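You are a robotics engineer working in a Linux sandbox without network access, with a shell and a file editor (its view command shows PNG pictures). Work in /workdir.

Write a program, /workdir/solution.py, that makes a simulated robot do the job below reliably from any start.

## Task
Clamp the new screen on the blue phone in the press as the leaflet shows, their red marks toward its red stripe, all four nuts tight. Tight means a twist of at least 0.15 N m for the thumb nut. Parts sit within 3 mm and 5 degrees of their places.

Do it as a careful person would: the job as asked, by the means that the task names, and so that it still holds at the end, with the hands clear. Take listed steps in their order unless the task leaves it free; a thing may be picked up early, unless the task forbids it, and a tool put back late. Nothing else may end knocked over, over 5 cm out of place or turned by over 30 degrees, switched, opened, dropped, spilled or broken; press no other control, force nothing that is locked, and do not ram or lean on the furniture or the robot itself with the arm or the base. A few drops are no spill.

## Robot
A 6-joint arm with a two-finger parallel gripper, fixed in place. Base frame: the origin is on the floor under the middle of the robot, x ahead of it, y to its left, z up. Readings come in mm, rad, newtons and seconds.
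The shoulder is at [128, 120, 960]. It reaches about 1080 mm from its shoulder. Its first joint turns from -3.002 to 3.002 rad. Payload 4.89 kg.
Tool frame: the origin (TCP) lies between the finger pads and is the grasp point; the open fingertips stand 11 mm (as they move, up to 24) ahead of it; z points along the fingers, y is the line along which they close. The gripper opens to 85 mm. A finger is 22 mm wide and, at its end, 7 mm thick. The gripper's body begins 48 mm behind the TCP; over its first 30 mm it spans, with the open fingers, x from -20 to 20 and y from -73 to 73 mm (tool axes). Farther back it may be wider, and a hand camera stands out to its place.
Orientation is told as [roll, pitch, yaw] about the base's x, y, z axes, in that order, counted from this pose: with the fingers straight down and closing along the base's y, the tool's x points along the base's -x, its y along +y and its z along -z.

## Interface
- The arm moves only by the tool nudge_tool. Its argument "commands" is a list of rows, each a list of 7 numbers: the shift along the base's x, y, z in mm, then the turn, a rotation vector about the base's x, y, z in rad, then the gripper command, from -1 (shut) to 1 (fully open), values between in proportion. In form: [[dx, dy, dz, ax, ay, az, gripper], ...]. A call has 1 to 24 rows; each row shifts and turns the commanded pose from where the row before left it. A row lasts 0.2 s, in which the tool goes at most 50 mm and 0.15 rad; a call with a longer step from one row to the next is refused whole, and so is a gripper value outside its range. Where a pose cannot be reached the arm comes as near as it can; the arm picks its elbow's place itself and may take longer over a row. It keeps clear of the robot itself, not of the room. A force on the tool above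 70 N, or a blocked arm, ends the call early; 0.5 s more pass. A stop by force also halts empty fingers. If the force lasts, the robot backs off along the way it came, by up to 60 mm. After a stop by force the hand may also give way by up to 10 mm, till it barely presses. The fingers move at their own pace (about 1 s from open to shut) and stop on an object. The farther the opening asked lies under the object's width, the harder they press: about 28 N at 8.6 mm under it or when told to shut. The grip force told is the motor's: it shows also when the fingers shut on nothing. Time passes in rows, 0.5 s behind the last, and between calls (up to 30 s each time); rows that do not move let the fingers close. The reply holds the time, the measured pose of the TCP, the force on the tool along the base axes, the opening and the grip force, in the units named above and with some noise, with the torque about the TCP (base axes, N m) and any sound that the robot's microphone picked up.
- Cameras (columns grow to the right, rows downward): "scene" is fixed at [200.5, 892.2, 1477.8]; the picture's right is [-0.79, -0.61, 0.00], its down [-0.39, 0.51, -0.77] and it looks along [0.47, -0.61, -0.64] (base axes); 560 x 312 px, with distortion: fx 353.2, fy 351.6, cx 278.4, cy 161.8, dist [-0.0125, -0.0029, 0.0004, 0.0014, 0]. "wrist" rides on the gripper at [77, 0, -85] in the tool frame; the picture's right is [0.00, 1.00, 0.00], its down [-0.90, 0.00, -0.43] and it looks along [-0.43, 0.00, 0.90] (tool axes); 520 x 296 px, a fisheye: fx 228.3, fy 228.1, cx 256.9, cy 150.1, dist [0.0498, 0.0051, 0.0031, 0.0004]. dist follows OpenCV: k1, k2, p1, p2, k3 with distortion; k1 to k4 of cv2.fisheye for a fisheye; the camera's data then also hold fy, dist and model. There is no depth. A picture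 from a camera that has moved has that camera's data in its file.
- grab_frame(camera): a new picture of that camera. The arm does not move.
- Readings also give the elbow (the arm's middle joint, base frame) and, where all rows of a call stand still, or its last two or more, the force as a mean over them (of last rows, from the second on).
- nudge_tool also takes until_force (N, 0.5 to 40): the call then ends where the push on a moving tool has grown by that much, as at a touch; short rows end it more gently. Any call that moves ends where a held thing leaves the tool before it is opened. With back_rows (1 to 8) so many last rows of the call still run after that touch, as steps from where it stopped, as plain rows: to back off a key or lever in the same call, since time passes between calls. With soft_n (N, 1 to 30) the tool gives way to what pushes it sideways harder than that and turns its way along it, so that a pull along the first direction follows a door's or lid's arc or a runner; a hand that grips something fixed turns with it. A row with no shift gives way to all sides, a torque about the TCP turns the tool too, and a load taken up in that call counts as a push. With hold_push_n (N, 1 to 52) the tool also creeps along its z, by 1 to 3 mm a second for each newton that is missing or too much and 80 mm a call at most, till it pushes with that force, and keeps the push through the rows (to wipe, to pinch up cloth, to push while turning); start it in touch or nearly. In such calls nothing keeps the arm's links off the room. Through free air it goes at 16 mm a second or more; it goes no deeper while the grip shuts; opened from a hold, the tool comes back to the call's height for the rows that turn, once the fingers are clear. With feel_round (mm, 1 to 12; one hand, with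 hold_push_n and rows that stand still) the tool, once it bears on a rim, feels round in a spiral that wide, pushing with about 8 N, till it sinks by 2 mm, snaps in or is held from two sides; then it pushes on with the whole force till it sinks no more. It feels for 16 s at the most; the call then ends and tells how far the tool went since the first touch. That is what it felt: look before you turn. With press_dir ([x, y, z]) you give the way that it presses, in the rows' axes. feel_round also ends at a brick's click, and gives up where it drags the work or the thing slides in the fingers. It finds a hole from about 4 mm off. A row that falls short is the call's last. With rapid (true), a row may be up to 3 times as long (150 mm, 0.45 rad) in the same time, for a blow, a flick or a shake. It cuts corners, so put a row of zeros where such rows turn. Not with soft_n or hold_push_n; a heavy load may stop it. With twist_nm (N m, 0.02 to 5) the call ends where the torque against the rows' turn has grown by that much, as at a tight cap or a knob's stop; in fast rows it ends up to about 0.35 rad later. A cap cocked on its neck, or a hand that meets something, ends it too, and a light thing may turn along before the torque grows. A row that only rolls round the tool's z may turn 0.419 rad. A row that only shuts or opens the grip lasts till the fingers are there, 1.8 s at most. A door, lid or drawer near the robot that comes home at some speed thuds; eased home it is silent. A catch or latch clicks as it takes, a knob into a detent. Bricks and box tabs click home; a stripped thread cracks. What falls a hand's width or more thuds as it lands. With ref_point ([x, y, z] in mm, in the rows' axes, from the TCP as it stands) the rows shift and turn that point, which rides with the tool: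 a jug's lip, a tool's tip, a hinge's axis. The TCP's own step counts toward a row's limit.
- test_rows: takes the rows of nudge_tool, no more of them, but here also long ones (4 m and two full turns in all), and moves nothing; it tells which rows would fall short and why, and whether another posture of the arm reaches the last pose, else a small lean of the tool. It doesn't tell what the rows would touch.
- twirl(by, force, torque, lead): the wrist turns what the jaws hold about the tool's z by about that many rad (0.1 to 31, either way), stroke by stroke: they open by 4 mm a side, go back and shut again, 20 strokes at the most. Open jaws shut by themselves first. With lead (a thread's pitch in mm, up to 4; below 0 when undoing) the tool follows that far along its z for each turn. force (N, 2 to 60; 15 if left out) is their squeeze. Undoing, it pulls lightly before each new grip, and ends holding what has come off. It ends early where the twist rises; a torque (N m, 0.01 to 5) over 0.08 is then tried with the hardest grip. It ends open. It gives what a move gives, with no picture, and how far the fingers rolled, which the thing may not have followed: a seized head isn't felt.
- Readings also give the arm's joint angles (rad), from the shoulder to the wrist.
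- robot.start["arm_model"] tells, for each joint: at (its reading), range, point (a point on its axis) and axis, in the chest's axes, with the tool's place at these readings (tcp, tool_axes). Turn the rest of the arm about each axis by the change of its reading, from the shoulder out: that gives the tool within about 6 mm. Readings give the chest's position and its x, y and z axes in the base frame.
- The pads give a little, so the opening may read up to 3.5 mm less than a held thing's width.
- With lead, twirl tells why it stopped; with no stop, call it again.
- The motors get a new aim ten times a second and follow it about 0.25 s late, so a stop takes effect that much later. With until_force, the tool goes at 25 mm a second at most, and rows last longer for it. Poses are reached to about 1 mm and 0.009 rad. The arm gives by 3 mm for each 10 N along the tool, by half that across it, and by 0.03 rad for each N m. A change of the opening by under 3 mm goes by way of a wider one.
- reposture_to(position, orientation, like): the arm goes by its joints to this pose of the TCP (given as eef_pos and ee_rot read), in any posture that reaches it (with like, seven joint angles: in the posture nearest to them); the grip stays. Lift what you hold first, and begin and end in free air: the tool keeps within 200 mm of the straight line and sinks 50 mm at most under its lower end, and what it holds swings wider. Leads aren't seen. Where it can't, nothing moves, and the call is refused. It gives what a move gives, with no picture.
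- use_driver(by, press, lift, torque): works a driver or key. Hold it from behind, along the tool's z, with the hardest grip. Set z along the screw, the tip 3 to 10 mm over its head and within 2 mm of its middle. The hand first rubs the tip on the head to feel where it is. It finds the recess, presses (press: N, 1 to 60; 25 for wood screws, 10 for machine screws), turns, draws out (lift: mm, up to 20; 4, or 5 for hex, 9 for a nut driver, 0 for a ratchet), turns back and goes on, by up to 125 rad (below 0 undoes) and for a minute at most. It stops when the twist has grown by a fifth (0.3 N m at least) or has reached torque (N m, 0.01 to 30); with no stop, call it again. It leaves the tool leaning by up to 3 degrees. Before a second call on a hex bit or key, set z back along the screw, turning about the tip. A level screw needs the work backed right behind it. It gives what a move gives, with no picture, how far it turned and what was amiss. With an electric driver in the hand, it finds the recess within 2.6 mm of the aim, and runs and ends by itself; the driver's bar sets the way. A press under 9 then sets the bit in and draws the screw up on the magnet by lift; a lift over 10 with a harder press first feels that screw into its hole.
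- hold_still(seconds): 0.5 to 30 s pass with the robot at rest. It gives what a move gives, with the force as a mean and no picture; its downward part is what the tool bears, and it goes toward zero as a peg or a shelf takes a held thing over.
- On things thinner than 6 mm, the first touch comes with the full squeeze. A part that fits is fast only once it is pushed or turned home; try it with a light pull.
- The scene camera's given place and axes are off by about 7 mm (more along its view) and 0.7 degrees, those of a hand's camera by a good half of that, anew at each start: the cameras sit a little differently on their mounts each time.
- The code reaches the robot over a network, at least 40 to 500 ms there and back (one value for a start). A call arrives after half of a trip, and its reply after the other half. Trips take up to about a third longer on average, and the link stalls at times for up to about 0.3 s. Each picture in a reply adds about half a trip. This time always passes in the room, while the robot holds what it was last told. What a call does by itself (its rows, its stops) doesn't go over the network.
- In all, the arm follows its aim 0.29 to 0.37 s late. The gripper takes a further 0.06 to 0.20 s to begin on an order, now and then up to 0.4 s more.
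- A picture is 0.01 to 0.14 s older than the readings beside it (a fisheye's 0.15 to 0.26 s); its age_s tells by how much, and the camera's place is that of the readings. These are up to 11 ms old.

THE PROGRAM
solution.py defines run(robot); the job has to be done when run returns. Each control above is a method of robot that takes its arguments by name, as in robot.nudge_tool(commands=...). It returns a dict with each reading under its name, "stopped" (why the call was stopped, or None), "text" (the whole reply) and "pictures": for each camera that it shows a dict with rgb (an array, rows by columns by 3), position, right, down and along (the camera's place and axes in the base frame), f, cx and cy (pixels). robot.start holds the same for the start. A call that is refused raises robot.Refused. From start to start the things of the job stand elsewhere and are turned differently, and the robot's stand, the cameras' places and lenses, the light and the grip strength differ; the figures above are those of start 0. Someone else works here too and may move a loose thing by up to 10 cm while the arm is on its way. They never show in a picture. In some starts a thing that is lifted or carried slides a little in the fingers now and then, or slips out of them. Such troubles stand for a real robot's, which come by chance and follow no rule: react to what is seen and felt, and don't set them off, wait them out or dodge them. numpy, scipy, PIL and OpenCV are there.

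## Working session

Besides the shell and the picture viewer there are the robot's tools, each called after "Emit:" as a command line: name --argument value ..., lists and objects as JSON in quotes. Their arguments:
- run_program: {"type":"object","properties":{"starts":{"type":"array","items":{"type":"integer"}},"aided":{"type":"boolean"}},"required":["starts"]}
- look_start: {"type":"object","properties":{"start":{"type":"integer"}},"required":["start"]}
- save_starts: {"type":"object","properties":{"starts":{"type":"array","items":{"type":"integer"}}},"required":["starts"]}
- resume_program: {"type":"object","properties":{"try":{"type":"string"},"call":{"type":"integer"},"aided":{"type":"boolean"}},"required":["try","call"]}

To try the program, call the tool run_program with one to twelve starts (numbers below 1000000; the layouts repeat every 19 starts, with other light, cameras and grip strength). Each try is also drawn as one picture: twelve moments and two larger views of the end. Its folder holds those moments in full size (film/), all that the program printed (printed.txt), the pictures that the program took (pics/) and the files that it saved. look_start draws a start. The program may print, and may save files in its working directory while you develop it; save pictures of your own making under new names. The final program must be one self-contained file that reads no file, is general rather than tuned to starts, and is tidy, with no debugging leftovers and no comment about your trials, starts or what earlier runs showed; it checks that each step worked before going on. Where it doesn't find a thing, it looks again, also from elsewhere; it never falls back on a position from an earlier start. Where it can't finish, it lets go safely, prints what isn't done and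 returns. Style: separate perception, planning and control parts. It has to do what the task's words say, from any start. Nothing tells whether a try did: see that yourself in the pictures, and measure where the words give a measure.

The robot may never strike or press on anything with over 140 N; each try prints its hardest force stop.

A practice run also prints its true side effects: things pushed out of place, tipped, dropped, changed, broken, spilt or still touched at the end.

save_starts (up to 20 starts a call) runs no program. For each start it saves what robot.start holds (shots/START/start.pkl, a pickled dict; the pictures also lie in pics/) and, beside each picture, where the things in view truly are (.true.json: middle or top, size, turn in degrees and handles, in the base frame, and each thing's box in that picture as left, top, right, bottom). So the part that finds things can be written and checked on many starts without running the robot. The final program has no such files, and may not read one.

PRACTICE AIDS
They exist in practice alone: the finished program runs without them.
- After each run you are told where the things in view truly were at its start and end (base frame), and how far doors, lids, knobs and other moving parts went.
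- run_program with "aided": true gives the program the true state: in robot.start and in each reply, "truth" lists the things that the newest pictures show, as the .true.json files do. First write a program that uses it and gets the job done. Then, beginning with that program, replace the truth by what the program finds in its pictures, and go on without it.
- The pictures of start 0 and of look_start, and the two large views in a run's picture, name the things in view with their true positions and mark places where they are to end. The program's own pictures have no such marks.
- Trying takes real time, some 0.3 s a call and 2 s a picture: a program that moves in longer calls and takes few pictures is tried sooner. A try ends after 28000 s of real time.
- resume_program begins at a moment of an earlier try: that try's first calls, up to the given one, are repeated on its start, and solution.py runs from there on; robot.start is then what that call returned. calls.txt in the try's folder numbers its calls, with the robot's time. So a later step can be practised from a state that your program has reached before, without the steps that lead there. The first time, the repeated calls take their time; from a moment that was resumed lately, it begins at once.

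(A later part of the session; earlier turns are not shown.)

```bash
cd /workdir && ls -la . src && cat mk.sh && cat src/a_geometry.py src/b_parts.py
```

```text
.:
total 168
drwxr-xr-x  9 agent agent  4096 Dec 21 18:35 .
drwxr-xr-x 22 root  root   4096 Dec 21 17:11 ..
drwxr-xr-x  2 agent agent  4096 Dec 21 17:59 __pycache__
-rw-r--r--  1 agent agent  2229 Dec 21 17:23 cal0.py
-rw-r--r--  1 agent agent  1553 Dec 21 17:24 cal1.py
-rw-r--r--  1 agent agent  2911 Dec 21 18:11 dev.py
-rw-r--r--  1 agent agent  1369 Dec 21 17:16 devlib.py
-rw-r--r--  1 agent agent  2012 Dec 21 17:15 geo.py
-rw-r--r--  1 agent agent   213 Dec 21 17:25 m1.py
-rw-r--r--  1 agent agent  1752 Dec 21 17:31 m2.py
-rw-r--r--  1 agent agent  4192 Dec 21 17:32 m3.py
-rw-r--r--  1 agent agent   209 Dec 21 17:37 m4.py
-rw-r--r--  1 agent agent  1142 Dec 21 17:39 m5.py
-rwxr-xr-x  1 agent agent   168 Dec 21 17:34 mk.sh
-rw-r--r--  1 agent agent   176 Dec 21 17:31 mount0.npy
drwxr-xr-x  2 agent agent  4096 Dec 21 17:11 pics
drwxr-xr-x 28 agent agent  4096 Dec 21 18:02 runs
drwxr-xr-x 21 agent agent  4096 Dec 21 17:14 shots
-rw-r--r--  1 agent agent 26557 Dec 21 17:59 solution.py
drwxr-xr-x  2 agent agent  4096 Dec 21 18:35 src
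drwxr-xr-x  3 agent agent  4096 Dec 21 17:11 start0
-rw-r--r--  1 agent agent   352 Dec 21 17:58 t1.py
-rw-r--r--  1 agent agent   888 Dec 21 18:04 t2.py
-rw-r--r--  1 agent agent  1077 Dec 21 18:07 t3.py
-rw-r--r--  1 agent agent  1231 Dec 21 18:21 t4.py
-rw-r--r--  1 agent agent   586 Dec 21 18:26 t4s.py
-rw-r--r--  1 agent agent   480 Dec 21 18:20 t5.py
-rw-r--r--  1 agent agent  1933 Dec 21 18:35 t6.py
drwxr-xr-x  2 agent agent  4096 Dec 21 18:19 v
-rw-r--r--  1 agent agent   272 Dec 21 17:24 x0.npy
-rw-r--r--  1 agent agent  1893 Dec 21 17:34 x1.py
-rw-r--r--  1 agent agent  1455 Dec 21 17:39 x2.py
-rw-r--r--  1 agent agent  2161 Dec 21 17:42 x3.py
-rw-r--r--  1 agent agent   610 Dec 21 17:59 x4.py
-rw-r--r--  1 agent agent  2439 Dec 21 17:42 xlib.py

src:
total 68
drwxr-xr-x 2 agent agent  4096 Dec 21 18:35 .
drwxr-xr-x 9 agent agent  4096 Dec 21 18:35 ..
-rw-r--r-- 1 agent agent  6344 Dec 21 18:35 a_geometry.py
-rw-r--r-- 1 agent agent  3817 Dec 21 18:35 b_parts.py
-rw-r--r-- 1 agent agent 11385 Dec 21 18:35 c_view.py
-rw-r--r-- 1 agent agent 10267 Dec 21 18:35 d_search.py
-rw-r--r-- 1 agent agent  3284 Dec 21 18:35 e_scene.py
-rw-r--r-- 1 agent agent 12874 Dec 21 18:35 g_plan.py
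-rw-r--r-- 1 agent agent  3463 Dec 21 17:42 m_arm.py
#!/bin/bash
cd /workdir; if [ -n "$1" ]; then cat src/[a-z]_*.py xlib.py $1 > solution.py; else cat src/[a-z]_*.py > solution.py; fi; python3 -m py_compile solution.py
"""Clamp the new screen on the blue phone in the screen press, as the leaflet shows.

Leaflet order: four corner stops, phone, screen, rubber pad, pressure plate,
two clamp bars, four washers, four thumb nuts.

Lengths are in mm and angles in rad. A pose is a 4x4 matrix in the base frame. A part's
frame has its origin in the middle of its underside. The hand frame has its origin at the
TCP, y along the closing line, z up the fingers and the camera on its -x side.
"""
import itertools
from dataclasses import dataclass, replace
from functools import lru_cache

import cv2
import numpy as np
from scipy.fft import fft2, ifft2
from scipy.ndimage import gaussian_filter1d
from scipy.optimize import linear_sum_assignment
from scipy.spatial.transform import Rotation

# ======================================================================================
# Geometry of the hand and of the parts
# ======================================================================================


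def frame(x=0.0, y=0.0, z=0.0, yaw=0.0, pitch=0.0, roll=0.0):
    pose = np.eye(4)
    pose[:3, :3] = Rotation.from_euler("xyz", [roll, pitch, yaw]).as_matrix()
    pose[:3, 3] = x, y, z
    return pose


def twist(vector):
    """Pose from a shift and a rotation vector."""
    pose = np.eye(4)
    pose[:3, :3] = Rotation.from_rotvec(vector[3:]).as_matrix()
    pose[:3, 3] = vector[:3]
    return pose


def inverse(pose):
    return np.linalg.inv(pose)


def transform(pose, points):
    return np.asarray(points, float) @ pose[:3, :3].T + pose[:3, 3]


def raised(pose, height):
    return frame(z=height) @ pose


def at_height(pose, z):
    return raised(pose, z - pose[2, 3])


def at_place(pose, place):
    return frame(*(place - pose[:3, 3])) @ pose


def place_of(pose):
    return pose[:3, 3]


def yaw_of(pose):
    return np.arctan2(pose[1, 0], pose[0, 0])


def tilt_of(pose):
    return np.arccos(np.clip(pose[2, 2], -1, 1))


def turn_between(start, end):
    """Rotation vector, in base axes, that takes one pose's axes to the other's."""
    return Rotation.from_matrix(end[:3, :3] @ start[:3, :3].T).as_rotvec()


def apart(one, other):
    """Horizontal distance between two poses."""
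    return np.linalg.norm(one[:2, 3] - other[:2, 3])


def wrap(angle, period=2 * np.pi):
    return (angle + period / 2) % period - period / 2


def rectangle(length, width, x=0.0, y=0.0, corner=0.0):
    """Outline of a rectangle, with rounded corners if a radius is given."""
    points = []
    for quarter, (sx, sy) in enumerate([(1, 1), (-1, 1), (-1, -1), (1, -1)]):
        for angle in (quarter + np.linspace(0, 1, 4 if corner else 1)) * np.pi / 2:
            points.append([x + sx * (length / 2 - corner) + corner * np.cos(angle),
                           y + sy * (width / 2 - corner) + corner * np.sin(angle)])
    return np.array(points)


def circle(diameter, x=0.0, y=0.0, sides=24):
    angles = np.arange(sides) * 2 * np.pi / sides
    return np.c_[x + diameter / 2 * np.cos(angles), y + diameter / 2 * np.sin(angles)]


def prism(outline, *heights):
    """Corners of an outline repeated at the given heights."""
    return np.vstack([np.c_[outline, np.full(len(outline), float(z))] for z in heights])


def box(xs, ys, zs):
    return np.array(list(itertools.product(xs, ys, zs)), float)


def fill_in(corners, spacing):
    """Points on all the lines between a convex piece's corners."""
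    return np.vstack([np.linspace(one, other, int(np.linalg.norm(other - one) / spacing) + 2)
                      for one, other in itertools.combinations(corners, 2)])


def fingertip(gap):
    """How far the fingertips stand ahead of the TCP; they swing on 55 mm links."""
    return 24.1 - 55 + np.sqrt(55 ** 2 - ((gap - 14) / 2) ** 2)


def finger_solids(gap):
    """Convex pieces of both fingers in the hand frame: pad, knuckle and links."""
    end, half = -fingertip(gap), gap / 2
    knee = (63 + 0.1 * gap, 62 + 0.28 * gap)
    links = [(half + 2, end + 38), (half + 32, end + 44), knee, (35, 90), (13, 75), (13, 60)]
    one = [box((-11, 11), (half, half + 7), (end, end + 38)),
           box((-8, 8), (half + 7, half + 14), (end + 12, end + 38)),
           np.array([(x, y, z) for x in (-19, 19) for y, z in links], float)]
    return one + [solid * [1, -1, 1] for solid in one]


OPEN = 85.0
PALM = box((-32, 32), (-38, 38), (62, 75))
UPPER_HAND = [box((-115, -40), (-25, 25), (70, 125)), box((35, 62), (-20, 20), (80, 130)),
              prism(circle(84, sides=8), 75, 200)]


@dataclass
class Edge:
    """A convex piece whose outline shows in pictures, and the colour change to look for there.

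    With a sign, the first mix of red, green and blue is higher (+1) or lower (-1) inside the
    outline. With sign 0 any change in the mixes counts.
    """
    corners: np.ndarray
    mixes: tuple
    sign: int = 0
    solid: bool = True


def printed(outline, z, mixes, sign):
    """A flat mark or the mouth of a hole."""
    return Edge(prism(outline, z), mixes, sign, solid=False)


@dataclass(eq=False)
class Kind:
    """A kind of part, which looks the same after a turn by its period (0 if it is round).

    The colour test holds at the patch's points. The fingers close across the part's width,
    with their tips at one of the given heights over its underside.
    """
    name: str
    size: tuple
    period: float
    edges: list
    patch: np.ndarray
    colour_test: object
    tips: tuple = ()
    shifts: tuple = (0,)


@dataclass(eq=False)
class Seat:
    """Where a part belongs in the press's frame, and how far above that it meets its guides."""
    kind: Kind
    pose: np.ndarray
    entry: float


def is_orange(rgb):
    red, green, blue = np.moveaxis(rgb, -1, 0)
    return (red > 1.3 * green) & (red > 1.8 * blue)


def is_yellow(rgb):
    red, green, blue = np.moveaxis(rgb, -1, 0)
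    return (green - blue > 0.35 * green + 10) & (green > 0.68 * red) & (red > 0.85 * green)


def is_brass(rgb):
    red, green, blue = np.moveaxis(rgb, -1, 0)
    return (blue < 0.7 * green) & (green > 0.54 * red) & (red > 0.85 * green)


def is_teal(rgb):
    red, green, blue = np.moveaxis(rgb, -1, 0)
    return (green - red > 0.2 * green + 5) & (blue - red > 0.2 * blue + 5)


def is_blue(rgb):
    return rgb[..., 2] > 1.1 * rgb[..., 0]


def is_grey(rgb):
    return rgb.min(-1) > 0.55 * rgb.max(-1)


RED = ((1, -0.5, -0.5),)
BRIGHT = ((0.4, 0.4, 0.2),)
RED_ONLY = ((1, 0, 0),)
YELLOW = ((0.5, 0.5, -1),)
BRASS = ((0.5, 0.5, -1), (0.12, 0.12, 0.12))
ANY_COLOUR = ((0.6, 0, 0), (0, 0.6, 0), (0, 0, 0.6))

FULL_TURN = 2 * np.pi
SLAB = rectangle(130, 58, corner=4)
SLAB_PATCH = rectangle(60, 20)
SLAB_SHIFTS = (0, 6, -6, 12, -12, -25)
RED_MARK = rectangle(7.5, 32, 59)
STOP_HOLE = -6.0
STOP_FIN = np.array([(x, y, z) for y in (-0.5, 13) for x, z in ((1, 16), (-1, 16), (-0.3, 18.6), (-2, 18.6))])

# A corner stop's hole is in its (-x, -y) corner and its notch opens toward (+x, +y).
STOP = Kind("corner stop", (26, 26, 19), FULL_TURN, [
    Edge(box((-13, 1), (-13, 13), (0, 16.2)), RED, 1),
    Edge(box((-13, 13), (-13, 1), (0, 16.2)), RED, 1),
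    Edge(STOP_FIN, RED, 1),
    Edge(STOP_FIN[:, [1, 0, 2]], RED, 1),
    printed(rectangle(6.5, 6.5, STOP_HOLE, STOP_HOLE), 16.2, RED_ONLY, -1)],
    prism([(-8, 6), (6, -8), (-5, 4), (4, -5)], 16), is_orange, tips=(3, 8, 13), shifts=(0, 4, -4))
# The phone and the screen have their red marks toward +x.
PHONE = Kind("blue phone", (130, 58, 8), FULL_TURN, [
    printed(RED_MARK, 8, RED, 1),
    printed(rectangle(122, 50), 8, BRIGHT, 1),
    printed(rectangle(63, 45, -6.4), 8, BRIGHT, -1),
    printed(rectangle(15.4, 16.2, -49.3), 8, RED, 1),
    printed(rectangle(20, 27, 40.1, 8), 8, RED, 1)],
    box((-30, 0, 30), (-27.3, 27.3), (8,)), is_blue, tips=(1.5,), shifts=SLAB_SHIFTS)
SCREEN = Kind("new screen", (130, 58, 2), FULL_TURN, [
    printed(RED_MARK, 2, RED, 1),
    Edge(prism(SLAB, 0, 2), ANY_COLOUR)],
    prism(SLAB_PATCH, 2), is_grey, tips=(-1,), shifts=SLAB_SHIFTS)
PAD = Kind("rubber pad", (130, 58, 5), np.pi, [Edge(prism(SLAB, 0, 5), YELLOW, 1)],
           prism(SLAB_PATCH, 5), is_yellow, tips=(0,), shifts=SLAB_SHIFTS)
PLATE = Kind("pressure plate", (130, 58, 8), np.pi, [Edge(prism(SLAB, 0, 8), ANY_COLOUR)],
             prism(SLAB_PATCH, 8), is_grey, tips=(0,), shifts=SLAB_SHIFTS)
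BAR = Kind("clamp bar", (116, 20, 9), np.pi, [
    Edge(prism(rectangle(116, 19.8), 0, 9), BRIGHT, -1),
    printed(circle(7, 48, sides=12), 9, BRIGHT, -1),
    printed(circle(7, -48, sides=12), 9, BRIGHT, -1)],
    prism(rectangle(60, 6), 9), is_grey, tips=(1.5,), shifts=(0, 12, -12, 25, -25))
WASHER = Kind("washer", (18, 18, 4), 0, [
    Edge(prism(circle(18), 0.6, 3.8), RED_ONLY, 1),
    printed(circle(6.7, sides=12), 3.8, RED_ONLY, -1)],
    prism(circle(12.5, sides=6), 4), is_grey, tips=(0,))
NUT = Kind("thumb nut", (26, 26, 16), 0, [
    Edge(np.vstack([prism(circle(25.2), 6, 15), prism(circle(23.6), 16)]), BRASS),
    printed(circle(6.2, sides=12), 16, RED_ONLY, -1)],
    prism(circle(16, sides=6), 16), is_brass, tips=(5, 9, 13), shifts=(0, 4, -4))

# The press's frame lies in the middle of its top face, with x toward the red stripe.
PRESS = Kind("press", (200, 130, 12), FULL_TURN, [
    printed(rectangle(9, 44, 90.5), 0, RED, 1),
    Edge(prism(rectangle(199.8, 129.7, corner=6), -0.2), BRIGHT)],
    prism(rectangle(3, 30, 90.5), 0), is_orange)
PEGS = [frame(-72.4, -36.4), frame(72.4, -36.4, 0, np.pi / 2),
        frame(72.4, 36.4, 0, np.pi), frame(-72.4, 36.4, 0, -np.pi / 2)]
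PEG_SIZE = (6, 6, 10)
STUDS = [(30, 48), (-30, -48), (30, -48), (-30, 48)]
STUD_SIZE = (6, 6, 42)
THREAD_PITCH = 1.0

# The leaflet's frame lies in the middle of its foot, with x toward its back.
LEAFLET_SIZE = (420.0, 297.0)
LEAFLET_LEAN = np.radians(20)

STEPS = [
    [Seat(STOP, peg @ frame(-STOP_HOLE, -STOP_HOLE), 10) for peg in PEGS],
    [Seat(PHONE, frame(), 19)],
    [Seat(SCREEN, frame(z=8), 11)],
    [Seat(PAD, frame(z=10), 9)],
    [Seat(PLATE, frame(z=15), 4)],
    [Seat(BAR, frame(x, 0, 23, np.pi / 2), 19) for x in (30, -30)],
    [Seat(WASHER, frame(x, y, 32), 10) for x, y in STUDS],
    [Seat(NUT, frame(x, y, 36), 6) for x, y in STUDS]]
```

```bash
cd /workdir && cat src/c_view.py src/d_search.py
```

```text
# ======================================================================================
# Perception: cameras and edge fitting
# ======================================================================================


class View:
    """One picture with its camera. A hand camera's view also knows what the fingers hide."""

    def __init__(self, picture, hand=None, gap=None):
        self.rgb = picture["rgb"].astype(np.float32)
        self.focal = np.array([picture["f"], picture.get("fy", picture["f"])])
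        self.centre = np.array([picture["cx"], picture["cy"]])
        self.dist = np.array(picture.get("dist", np.zeros(5)), float)
        self.fisheye = picture.get("model") == "fisheye"
        axes = np.array([picture["right"], picture["down"], picture["along"]]).T
        self.told = np.eye(4)
        self.told[:3, :3] = Rotation.from_matrix(axes).as_matrix()
        self.told[:3, 3] = picture["position"]
        self.hand, self.gap = hand, gap
        self.set_mount(np.zeros(6))

    def set_mount(self, mount):
        """Correct the told camera pose by the camera's offset on its mount."""
        self.pose = self.told @ twist(mount)
        self.clear = np.zeros(self.rgb.shape[:2], np.uint8)
        self.clear[3:-3, 3:-3] = 1
        if self.hand is None:
            return
        self.clear &= cv2.circle(np.zeros_like(self.clear), self.centre.astype(int), int(1.1 * self.focal[0]), 1, -1)
        hidden = np.zeros_like(self.clear)
        for solid in finger_solids(self.gap) + [PALM]:
            pixels = self.project(transform(self.hand, fill_in(solid, 20)))
            cv2.fillConvexPoly(hidden, cv2.convexHull(np.round(pixels).astype(np.int32)), 1)
        margin = 5 if np.any(mount) else 25
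        self.clear[cv2.dilate(hidden, np.ones((margin, margin), np.uint8)) > 0] = 0

    def project(self, points):
        local = (np.asarray(points, float) - place_of(self.pose)) @ self.pose[:3, :3]
        k = self.dist
        if self.fisheye:
            radius = np.hypot(local[..., 0], local[..., 1]) + 1e-9
            angle = np.arctan2(radius, local[..., 2])
            square = angle * angle
            scale = angle * (1 + square * (k[0] + square * (k[1] + square * (k[2] + square * k[3])))) / radius
            flat = local[..., :2] * scale[..., None]
        else:
            flat = local[..., :2] / np.maximum(local[..., 2:], 1e-3)
            square = np.minimum((flat ** 2).sum(-1, keepdims=True), 2.0)
            flat = flat * (1 + square * (k[0] + square * k[1]))
        return flat * self.focal + self.centre

    def sees(self, pixels):
        """Which of the pixels lie in the picture and aren't hidden by the fingers."""
        cols = np.clip(np.round(pixels[..., 0]), 0, self.clear.shape[1] - 1).astype(int)
        rows = np.clip(np.round(pixels[..., 1]), 0, self.clear.shape[0] - 1).astype(int)
        return self.clear[rows, cols] > 0

    def sample(self, pixels):
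        pixels = pixels.astype(np.float32)
        return cv2.remap(self.rgb, pixels[..., 0], pixels[..., 1], cv2.INTER_CUBIC,
                         borderMode=cv2.BORDER_REPLICATE)

    def colours(self, points):
        """Colours at those of the points that are in sight."""
        pixels = self.project(points)
        return self.sample(pixels[None])[0][self.sees(pixels)]


def outline_points(view, kind, pose):
    """Points along a part's outlines as this view sees them.

    Returns, for each edge of the kind, the edge with its points and tangents in the part's frame.
    """
    to_camera = inverse(view.pose) @ pose

    def flatten(points):
        local = transform(to_camera, points)
        return local[:, :2] / np.maximum(local[:, 2:], 1.0) * view.focal[0]

    hulls = []
    for edge in kind.edges:
        flat = flatten(edge.corners).astype(np.float32)
        order = cv2.convexHull(flat, returnPoints=False).ravel()
        hulls.append((edge.corners[order], flat[order]))
    found = []
    for edge, (corners, flat) in zip(kind.edges, hulls):
        spans = np.roll(corners, -1, axis=0) - corners
        lengths = np.linalg.norm(view.project(transform(pose, corners + spans))
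                                 - view.project(transform(pose, corners)), axis=1)
        counts = np.clip((lengths / 2.5).astype(int), 1, 40)
        side = np.repeat(np.arange(len(corners)), counts)
        shares = np.concatenate([(np.arange(count) + 1) / (count + 1) for count in counts])
        points = corners[side] + shares[:, None] * spans[side]
        keep = lengths[side] > 0.3
        for other, (_, around) in zip(kind.edges, hulls):
            if other is not edge and edge.solid and other.solid:
                along = np.roll(around, -1, axis=0) - around
                along /= np.linalg.norm(along, axis=1, keepdims=True) + 1e-9
                offset = flatten(points)[:, None] - around
                keep &= (along[:, 0] * offset[..., 1] - along[:, 1] * offset[..., 0]).min(1) < 0.05
        tangents = spans[side] / (np.linalg.norm(spans[side], axis=1, keepdims=True) + 1e-9)
        found.append((edge, points[keep], tangents[keep]))
    return found


@dataclass
class Matches:
    """Outline points of one part paired with the edges that one view shows next to them."""
    view: View
    points: np.ndarray
    pixels: np.ndarray
    normals: np.ndarray
    strength: np.ndarray
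    edge_index: np.ndarray
    share_seen: float

    def errors(self, pose):
        return ((self.view.project(transform(pose, self.points)) - self.pixels) * self.normals).sum(1)

    def rates(self, pose, pivot):
        """How the errors change as the part shifts along and turns about the pivot's axes."""
        points = transform(pose, self.points)
        moved = self.view.project(points[:, None] + 0.01 * pivot[:3, :3].T) - self.view.project(points)[:, None]
        shift = (moved * self.normals[:, None]).sum(2) / 0.01
        return np.c_[shift, np.cross(transform(inverse(pivot), points), shift)]


def match_edges(view, kind, pose, reach):
    """Search up to reach pixels across a part's outlines for the edges in the picture."""
    step = 0.25
    offsets = np.arange(-reach - 2, reach + 2 + step / 2, step)
    nearness = np.exp(-0.5 * (offsets / (1.2 * reach)) ** 2) * (np.abs(offsets) <= reach)
    columns, total = [], 0
    for index, (edge, points, tangents) in enumerate(outline_points(view, kind, pose)):
        total += len(points)
        pixels = view.project(transform(pose, points))
        along = view.project(transform(pose, points + 0.1 * tangents)) - pixels
        normals = along[:, ::-1] * [1, -1] / (np.linalg.norm(along, axis=1, keepdims=True) + 1e-9)
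        seen = view.sees(pixels) & view.sees(pixels + 2 * normals) & view.sees(pixels - 2 * normals)
        if not seen.any():
            continue
        points, pixels, normals = points[seen], pixels[seen], normals[seen]
        probes = pixels[:, None] + offsets[None, :, None] * normals[:, None]
        profiles = view.sample(probes) @ np.array(edge.mixes, np.float32).T
        slopes = gaussian_filter1d(profiles, 0.7 / step, axis=1, order=1, mode="nearest") / step
        response = -edge.sign * slopes[..., 0] if edge.sign else np.linalg.norm(slopes, axis=2)
        peaks = (response >= np.roll(response, 1, 1)) & (response >= np.roll(response, -1, 1))
        score = np.maximum(response, 0) * peaks * nearness * view.sees(probes)
        best = np.clip(score.argmax(1), 1, len(offsets) - 2)
        rows = np.arange(len(best))
        before, peak, after = (response[rows, best + shift] for shift in (-1, 0, 1))
        shift = np.clip(0.5 * (after - before) / np.maximum(2 * peak - before - after, 1e-6), -1, 1)
        found = pixels + (offsets[best] + shift * step)[:, None] * normals
        columns.append((points, found, normals, peak * (score[rows, best] > 0), np.full(len(best), index)))
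    if not columns:
        return None
    joined = [np.concatenate(column) for column in zip(*columns)]
    return Matches(view, *joined, share_seen=len(joined[0]) / total)


@dataclass(eq=False)
class Thing:
    """A part at a pose, with how well the pictures bore that pose out, and its seat once it is mounted."""
    kind: Kind
    pose: np.ndarray
    support: float = 0.0
    share_seen: float = 0.0
    seat: Seat = None


ON_BENCH = (30, 30, 0, 0, 0, 1)
ANY_HEIGHT = (30, 30, 30, 0, 0, 1)
ANY_POSE = (30, 30, 30, 0.3, 0.3, 1)
IN_FINGERS = (2, 0.5, 1, 0, 0.05, 0.02)
MOUNT_SPREAD = (5, 5, 9, 0.01, 0.01, 0.01)
BLUR_SPREAD = 0.3
WEAKEST_EDGE = 2.5
FAIR_SUPPORT = 0.6


def fit(things, views, spread=ON_BENCH, reaches=(6, 3, 2), axes=None, mount=None):
    """Move the things until their outlines lie on the edges in the views.

    spread tells how far a thing may be off along and about each of its axes (or the given
    axes); 0 fixes that freedom. With mount, the camera's offset is fitted too, and returned.
    Each thing's seventh unknown is the amount by which blur swells its outline.
    """
    first = [thing.pose for thing in things]
    pivots = [pose if axes is None else at_place(axes, place_of(pose)) for pose in first]
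    scale = np.concatenate([(*spread[:5], spread[5] * bool(thing.kind.period), BLUR_SPREAD) for thing in things]
                           + [np.multiply(MOUNT_SPREAD, mount is not None)])
    state = np.r_[np.zeros(7 * len(things)), np.zeros(6) if mount is None else mount]
    free = scale > 0
    pairs = []
    for reach in reaches:
        pairs = [(index, match) for index, thing in enumerate(things) for view in views
                 if (match := match_edges(view, thing.kind, thing.pose, reach))]
        for slack in np.linspace(reach / 2, max(0.35, reach / 6), 5):
            normal = np.diag(0.25 / np.where(free, scale, 1) ** 2)
            pull = normal @ state
            for index, match in pairs:
                own = slice(7 * index, 7 * index + 7)
                pose = things[index].pose
                errors = match.errors(pose) + state[own][6]
                rates = np.zeros((len(errors), len(state)))
                rates[:, own] = np.c_[match.rates(pose, at_place(pivots[index], place_of(pose))), np.ones(len(errors))]
                if mount is not None:
                    rates[:, -6:] = -match.rates(pose, match.view.pose)
                weights = np.clip(match.strength / 10, 0, 1) ** 2 * (match.strength > WEAKEST_EDGE)
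                weighted = rates.T * weights / (1 + (errors / slack) ** 2)
                normal, pull = normal + weighted @ rates, pull + weighted @ errors
            state[free] -= np.linalg.solve(normal[np.ix_(free, free)], pull[free])
            for index, thing in enumerate(things):
                change = twist(state[7 * index:7 * index + 6])
                thing.pose = pivots[index] @ change @ inverse(pivots[index]) @ first[index]
            for view in views if mount is not None else ():
                view.set_mount(state[-6:])
    for index, thing in enumerate(things):
        own = [match for owner, match in pairs if owner == index]
        good = [(np.abs(match.errors(thing.pose) + state[7 * index + 6]) < 1) & (match.strength > WEAKEST_EDGE)
                for match in own]
        thing.support = float(np.concatenate(good).mean()) if own else 0.0
        thing.share_seen = max((match.share_seen for match in own), default=0.0)
    return None if mount is None else state[-6:]


# ======================================================================================
# Perception: searching for the things
# ======================================================================================


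def level_grid(low, high, z, cell):
    """Points of a level rectangle, indexed by x and y."""
    xs, ys = np.meshgrid(np.arange(low[0], high[0], cell), np.arange(low[1], high[1], cell), indexing="ij")
    return np.dstack([xs, ys, np.full_like(xs, z)])


def top_view(view, grid):
    """The picture as if it were painted on the grid, and which cells it covers."""
    pixels = view.project(grid)
    ahead = (grid - place_of(view.pose)) @ view.pose[:3, 2] > 0
    return view.sample(pixels), view.sees(pixels) & ahead


def spot_pad(view, z):
    """Where the yellow pad on its teal mat would be if it lay at this height, or None."""
    cell = 4.0
    grid = level_grid((100, -1100), (1300, 1100), z, cell)
    rgb, seen = top_view(view, grid)
    count, labels = cv2.connectedComponents((is_yellow(rgb) & seen).astype(np.uint8))
    teal, best, best_score = is_teal(rgb) & seen, None, 0.1
    for label in range(1, count):
        blob = labels == label
        size = blob.sum() * cell ** 2 / (PAD.size[0] * PAD.size[1])
        if 0.3 < size < 3:
            around = (cv2.dilate(blob.astype(np.uint8), np.ones((11, 11), np.uint8)) > 0) & ~blob
            score = teal[around].mean() * min(size, 1 / size)
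            if score > best_score:
                best, best_score = grid[blob].mean(0), score
    return best


def edge_field(views, grid, mixes, sign):
    """Outward direction and sureness of the edges that the views agree on in the grid's plane.

    The numbers are complex. With sign 0, edges of either sign count and the angles are doubled.
    """
    total, weights = np.zeros(grid.shape[:2], np.complex64), 1e-9
    for view in views:
        rgb, seen = top_view(view, grid)
        planes = cv2.GaussianBlur(rgb, (0, 0), 0.8) @ np.array(mixes, np.float32).T
        slopes = np.gradient(planes, axis=0) + 1j * np.gradient(planes, axis=1)
        if sign:
            sureness = -sign * slopes[..., 0] / (np.abs(slopes[..., 0]) + WEAKEST_EDGE)
        else:
            sureness = (slopes ** 2).sum(-1) / ((np.abs(slopes) ** 2).sum(-1) + WEAKEST_EDGE ** 2)
        sight = place_of(view.pose) - grid
        weight = np.abs(sight[..., 2]) ** 3 / (sight ** 2).sum(-1) ** 2
        weight *= cv2.erode(seen.astype(np.uint8), np.ones((3, 3)))
        total, weights = total + weight * sureness, weights + weight
    return (total / weights).astype(np.complex64)


def template(kind, spacing):
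    """For each edge of a kind: its mixes and sign, and its outline from above in complex numbers.

    A solid's top may be lighter or darker than its sides, so its sign is left open.
    """
    hulls = [cv2.convexHull(edge.corners[:, :2].astype(np.float32))[:, 0] for edge in kind.edges]
    for edge, hull in zip(kind.edges, hulls):
        corners = np.append(hull @ [1, 1j], hull[0] @ [1, 1j])
        run = np.r_[0, np.cumsum(np.abs(np.diff(corners)))]
        stations = np.arange(spacing / 2, run[-1], spacing)
        points = np.interp(stations, run, corners)
        normals = -1j * np.exp(1j * np.angle(np.diff(corners)))[np.searchsorted(run, stations) - 1]
        outer = np.ones(len(points), bool)
        for other, around in zip(kind.edges, hulls):
            if other is not edge and edge.solid and other.solid:
                outer &= [cv2.pointPolygonTest(around, (point.real, point.imag), True) < -0.1
                          for point in points + normals / 2]
        if outer.any():
            yield (edge.mixes, 0 if edge.solid else edge.sign), points[outer], normals[outer]


def likely_poses(kind, views, low, high, z, count):
    """The poses in a rectangle, with the underside at height z, that match a kind best, with their scores."""
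    cell = float(np.clip(kind.size[0] / 45, 1.25, 3))
    margin = 0.6 * kind.size[0]
    top = max(edge.corners[:, 2].max() for edge in kind.edges if edge.corners[:, 2].max() < 17)
    grid = level_grid(np.subtract(low, margin), np.add(high, margin), z + top, cell)
    shape = [cv2.getOptimalDFTSize(size) for size in grid.shape[:2]]
    outlines = list(template(kind, cell / 2))
    shares = np.sqrt([len(points) for _, points, _ in outlines])
    spectra = {key: fft2(edge_field(views, grid, *key), shape) for key in {key for key, _, _ in outlines}}
    yaws = np.arange(0, kind.period or 1e-3, 3.0 * cell / kind.size[0])
    best, best_yaw = np.full(grid.shape[:2], -1.0), np.zeros(grid.shape[:2])
    for yaw in yaws:
        kernels = {key: np.zeros(shape, np.complex64) for key in spectra}
        for (key, points, normals), share in zip(outlines, shares / shares.sum()):
            cells = np.round(points * np.exp(1j * yaw) / cell)
            np.add.at(kernels[key], (cells.real.astype(int), cells.imag.astype(int)),
                      (normals * np.exp(1j * yaw)) ** (1 if key[1] else 2) * share / len(points))
        score = ifft2(sum(spectra[key] * fft2(kernel).conj() for key, kernel in kernels.items())).real
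        score = score[:grid.shape[0], :grid.shape[1]]
        best_yaw[score > best], best = yaw, np.maximum(best, score)
    best[((grid[..., :2] < low) | (grid[..., :2] > high)).any(-1)] = -1
    found = []
    for _ in range(count):
        peak = np.unravel_index(best.argmax(), best.shape)
        found.append((float(best[peak]), frame(*grid[peak][:2], z, best_yaw[peak])))
        best[np.linalg.norm(grid - grid[peak], axis=-1) < 0.8 * kind.size[1]] = -1
    return found


def best_views(views, pose, count=5):
    """The views that show a place from nearest and most nearly from above."""
    place = place_of(pose)

    def merit(view):
        sight = place_of(view.pose) - place
        return view.sees(view.project(place + box((-9, 9), (-9, 9), (9,)))).mean() * sight[2] / (sight @ sight)

    return sorted((view for view in views if merit(view) > 0), key=merit, reverse=True)[:count]


def find_leaflet(views, press):
    """The foot of the leaflet behind the press: the views agree on its print only in its true plane."""
    def face(foot, half_width, cell):
        sheet = level_grid((15, -half_width), (130, half_width), 0, cell)
        return edge_field(views, transform(foot @ frame(pitch=LEAFLET_LEAN - np.pi / 2), sheet), BRIGHT, 1)

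    def agreement(foot):
        return (np.abs(face(foot, 180, 3)) ** 2).mean()

    foot = press @ frame(PRESS.size[0] / 2 + 60, 0, -PRESS.size[2])
    for changes in ([frame(x) for x in range(-60, 100, 4)], [frame(yaw=yaw / 100) for yaw in range(-16, 17, 2)],
                    [frame(x) for x in range(-6, 7)], [frame(yaw=yaw / 200) for yaw in range(-3, 4)]):
        foot = max((foot @ change for change in changes), key=agreement)
    cell, span = 2, round(LEAFLET_SIZE[0] / 2)
    sides = np.abs(face(foot, LEAFLET_SIZE[0] / 2 + 100, cell).imag.mean(0))
    shifts = np.arange(-100, 100, cell)
    return foot @ frame(y=shifts[np.argmax(sides[:-span] * sides[span:] * np.exp(-0.5 * (shifts / 50) ** 2))])


def sight_line_at(view, point, z):
    """Where the camera's line of sight through a point has the height z."""
    eye = place_of(view.pose)
    return eye + (point - eye) * (z - eye[2]) / (point[2] - eye[2])


def find_press(views, spotter, spot):
    """The press and the pad beside it, given a spot that lay in line with the pad in one view."""
    matches = []
    for z in np.arange(-150, 150, 10) + spot[2]:
        middle = sight_line_at(spotter, spot, z)[:2]
        matches += likely_poses(PAD, views, middle - 60, middle + 60, z, 1)
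    pad = max(matches, key=lambda match: match[0])[1]
    score, press = likely_poses(PRESS, views, pad[:2, 3] - 320, pad[:2, 3] + 320, pad[2, 3], 1)[0]
    things = [Thing(PRESS, press), Thing(PAD, pad)]
    fit(things, views, ANY_HEIGHT)
    return things if score > 0.5 and all(has_colour(thing, views) for thing in things) else None


def calibrate(views, landmarks):
    """The hand camera's offset on its mount, from how the landmarks show in views from all sides."""
    return fit(landmarks, views, ANY_HEIGHT, (16, 11, 7, 4, 2, 2), mount=np.zeros(6))


def has_colour(thing, views):
    """Whether a thing has its kind's colour; glare may spoil it in most of the views."""
    samples = [view.colours(transform(thing.pose, thing.kind.patch)) for view in views]
    votes = [thing.kind.colour_test(np.median(colours, axis=0)) for colours in samples if len(colours)]
    return bool(votes) and np.mean(votes) > 0.3


def measure(kind, pose, views, levels):
    """The thing near a pose. It lies flat on one of the levels unless the views say otherwise."""
    thing = Thing(kind, pose)
    fit([thing], views, ANY_HEIGHT, (5, 3, 2))
    askew = replace(thing)
    fit([askew], views, ANY_POSE, (5, 3, 2))
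    if tilt_of(askew.pose) > 0.05 and askew.support > thing.support + 0.08:
        return askew
    level = min(levels, key=lambda z: abs(z - thing.pose[2, 3]))
    if abs(level - thing.pose[2, 3]) < 1.8:
        thing.pose = at_height(thing.pose, level)
        fit([thing], views, ON_BENCH, (2,))
    return thing


def track(thing, view):
    """Correct a thing's pose from a close view. Tells whether the thing is still there."""
    seen = replace(thing)
    fit([seen], [view], ON_BENCH, (6, 3, 2))
    if seen.support < FAIR_SUPPORT or seen.share_seen < 0.3:
        return False
    thing.pose = seen.pose
    return True


def find_in_hand(kind, view, in_hand):
    """A held part's pose in the hand frame, from where it was last; it may have slid or swung."""
    if kind is WASHER:
        kind = replace(kind, edges=[replace(edge, sign=0) for edge in kind.edges])
    tries = []
    for slide, sag, swing in itertools.product((0, 4, -4), (0, -4), (0, 0.12, -0.12)):
        thing = Thing(kind, view.hand @ at_place(frame(pitch=swing) @ in_hand, place_of(in_hand) + [slide, 0, sag]))
        fit([thing], [view], IN_FINGERS, (4, 2), axes=view.hand)
        tries.append((thing.support - (0.06 if tries else 0), thing))
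        if tries[0][0] > 0.85:
            break
    best = max(tries, key=lambda entry: entry[0])[1]
    return replace(best, pose=inverse(view.hand) @ best.pose)
```

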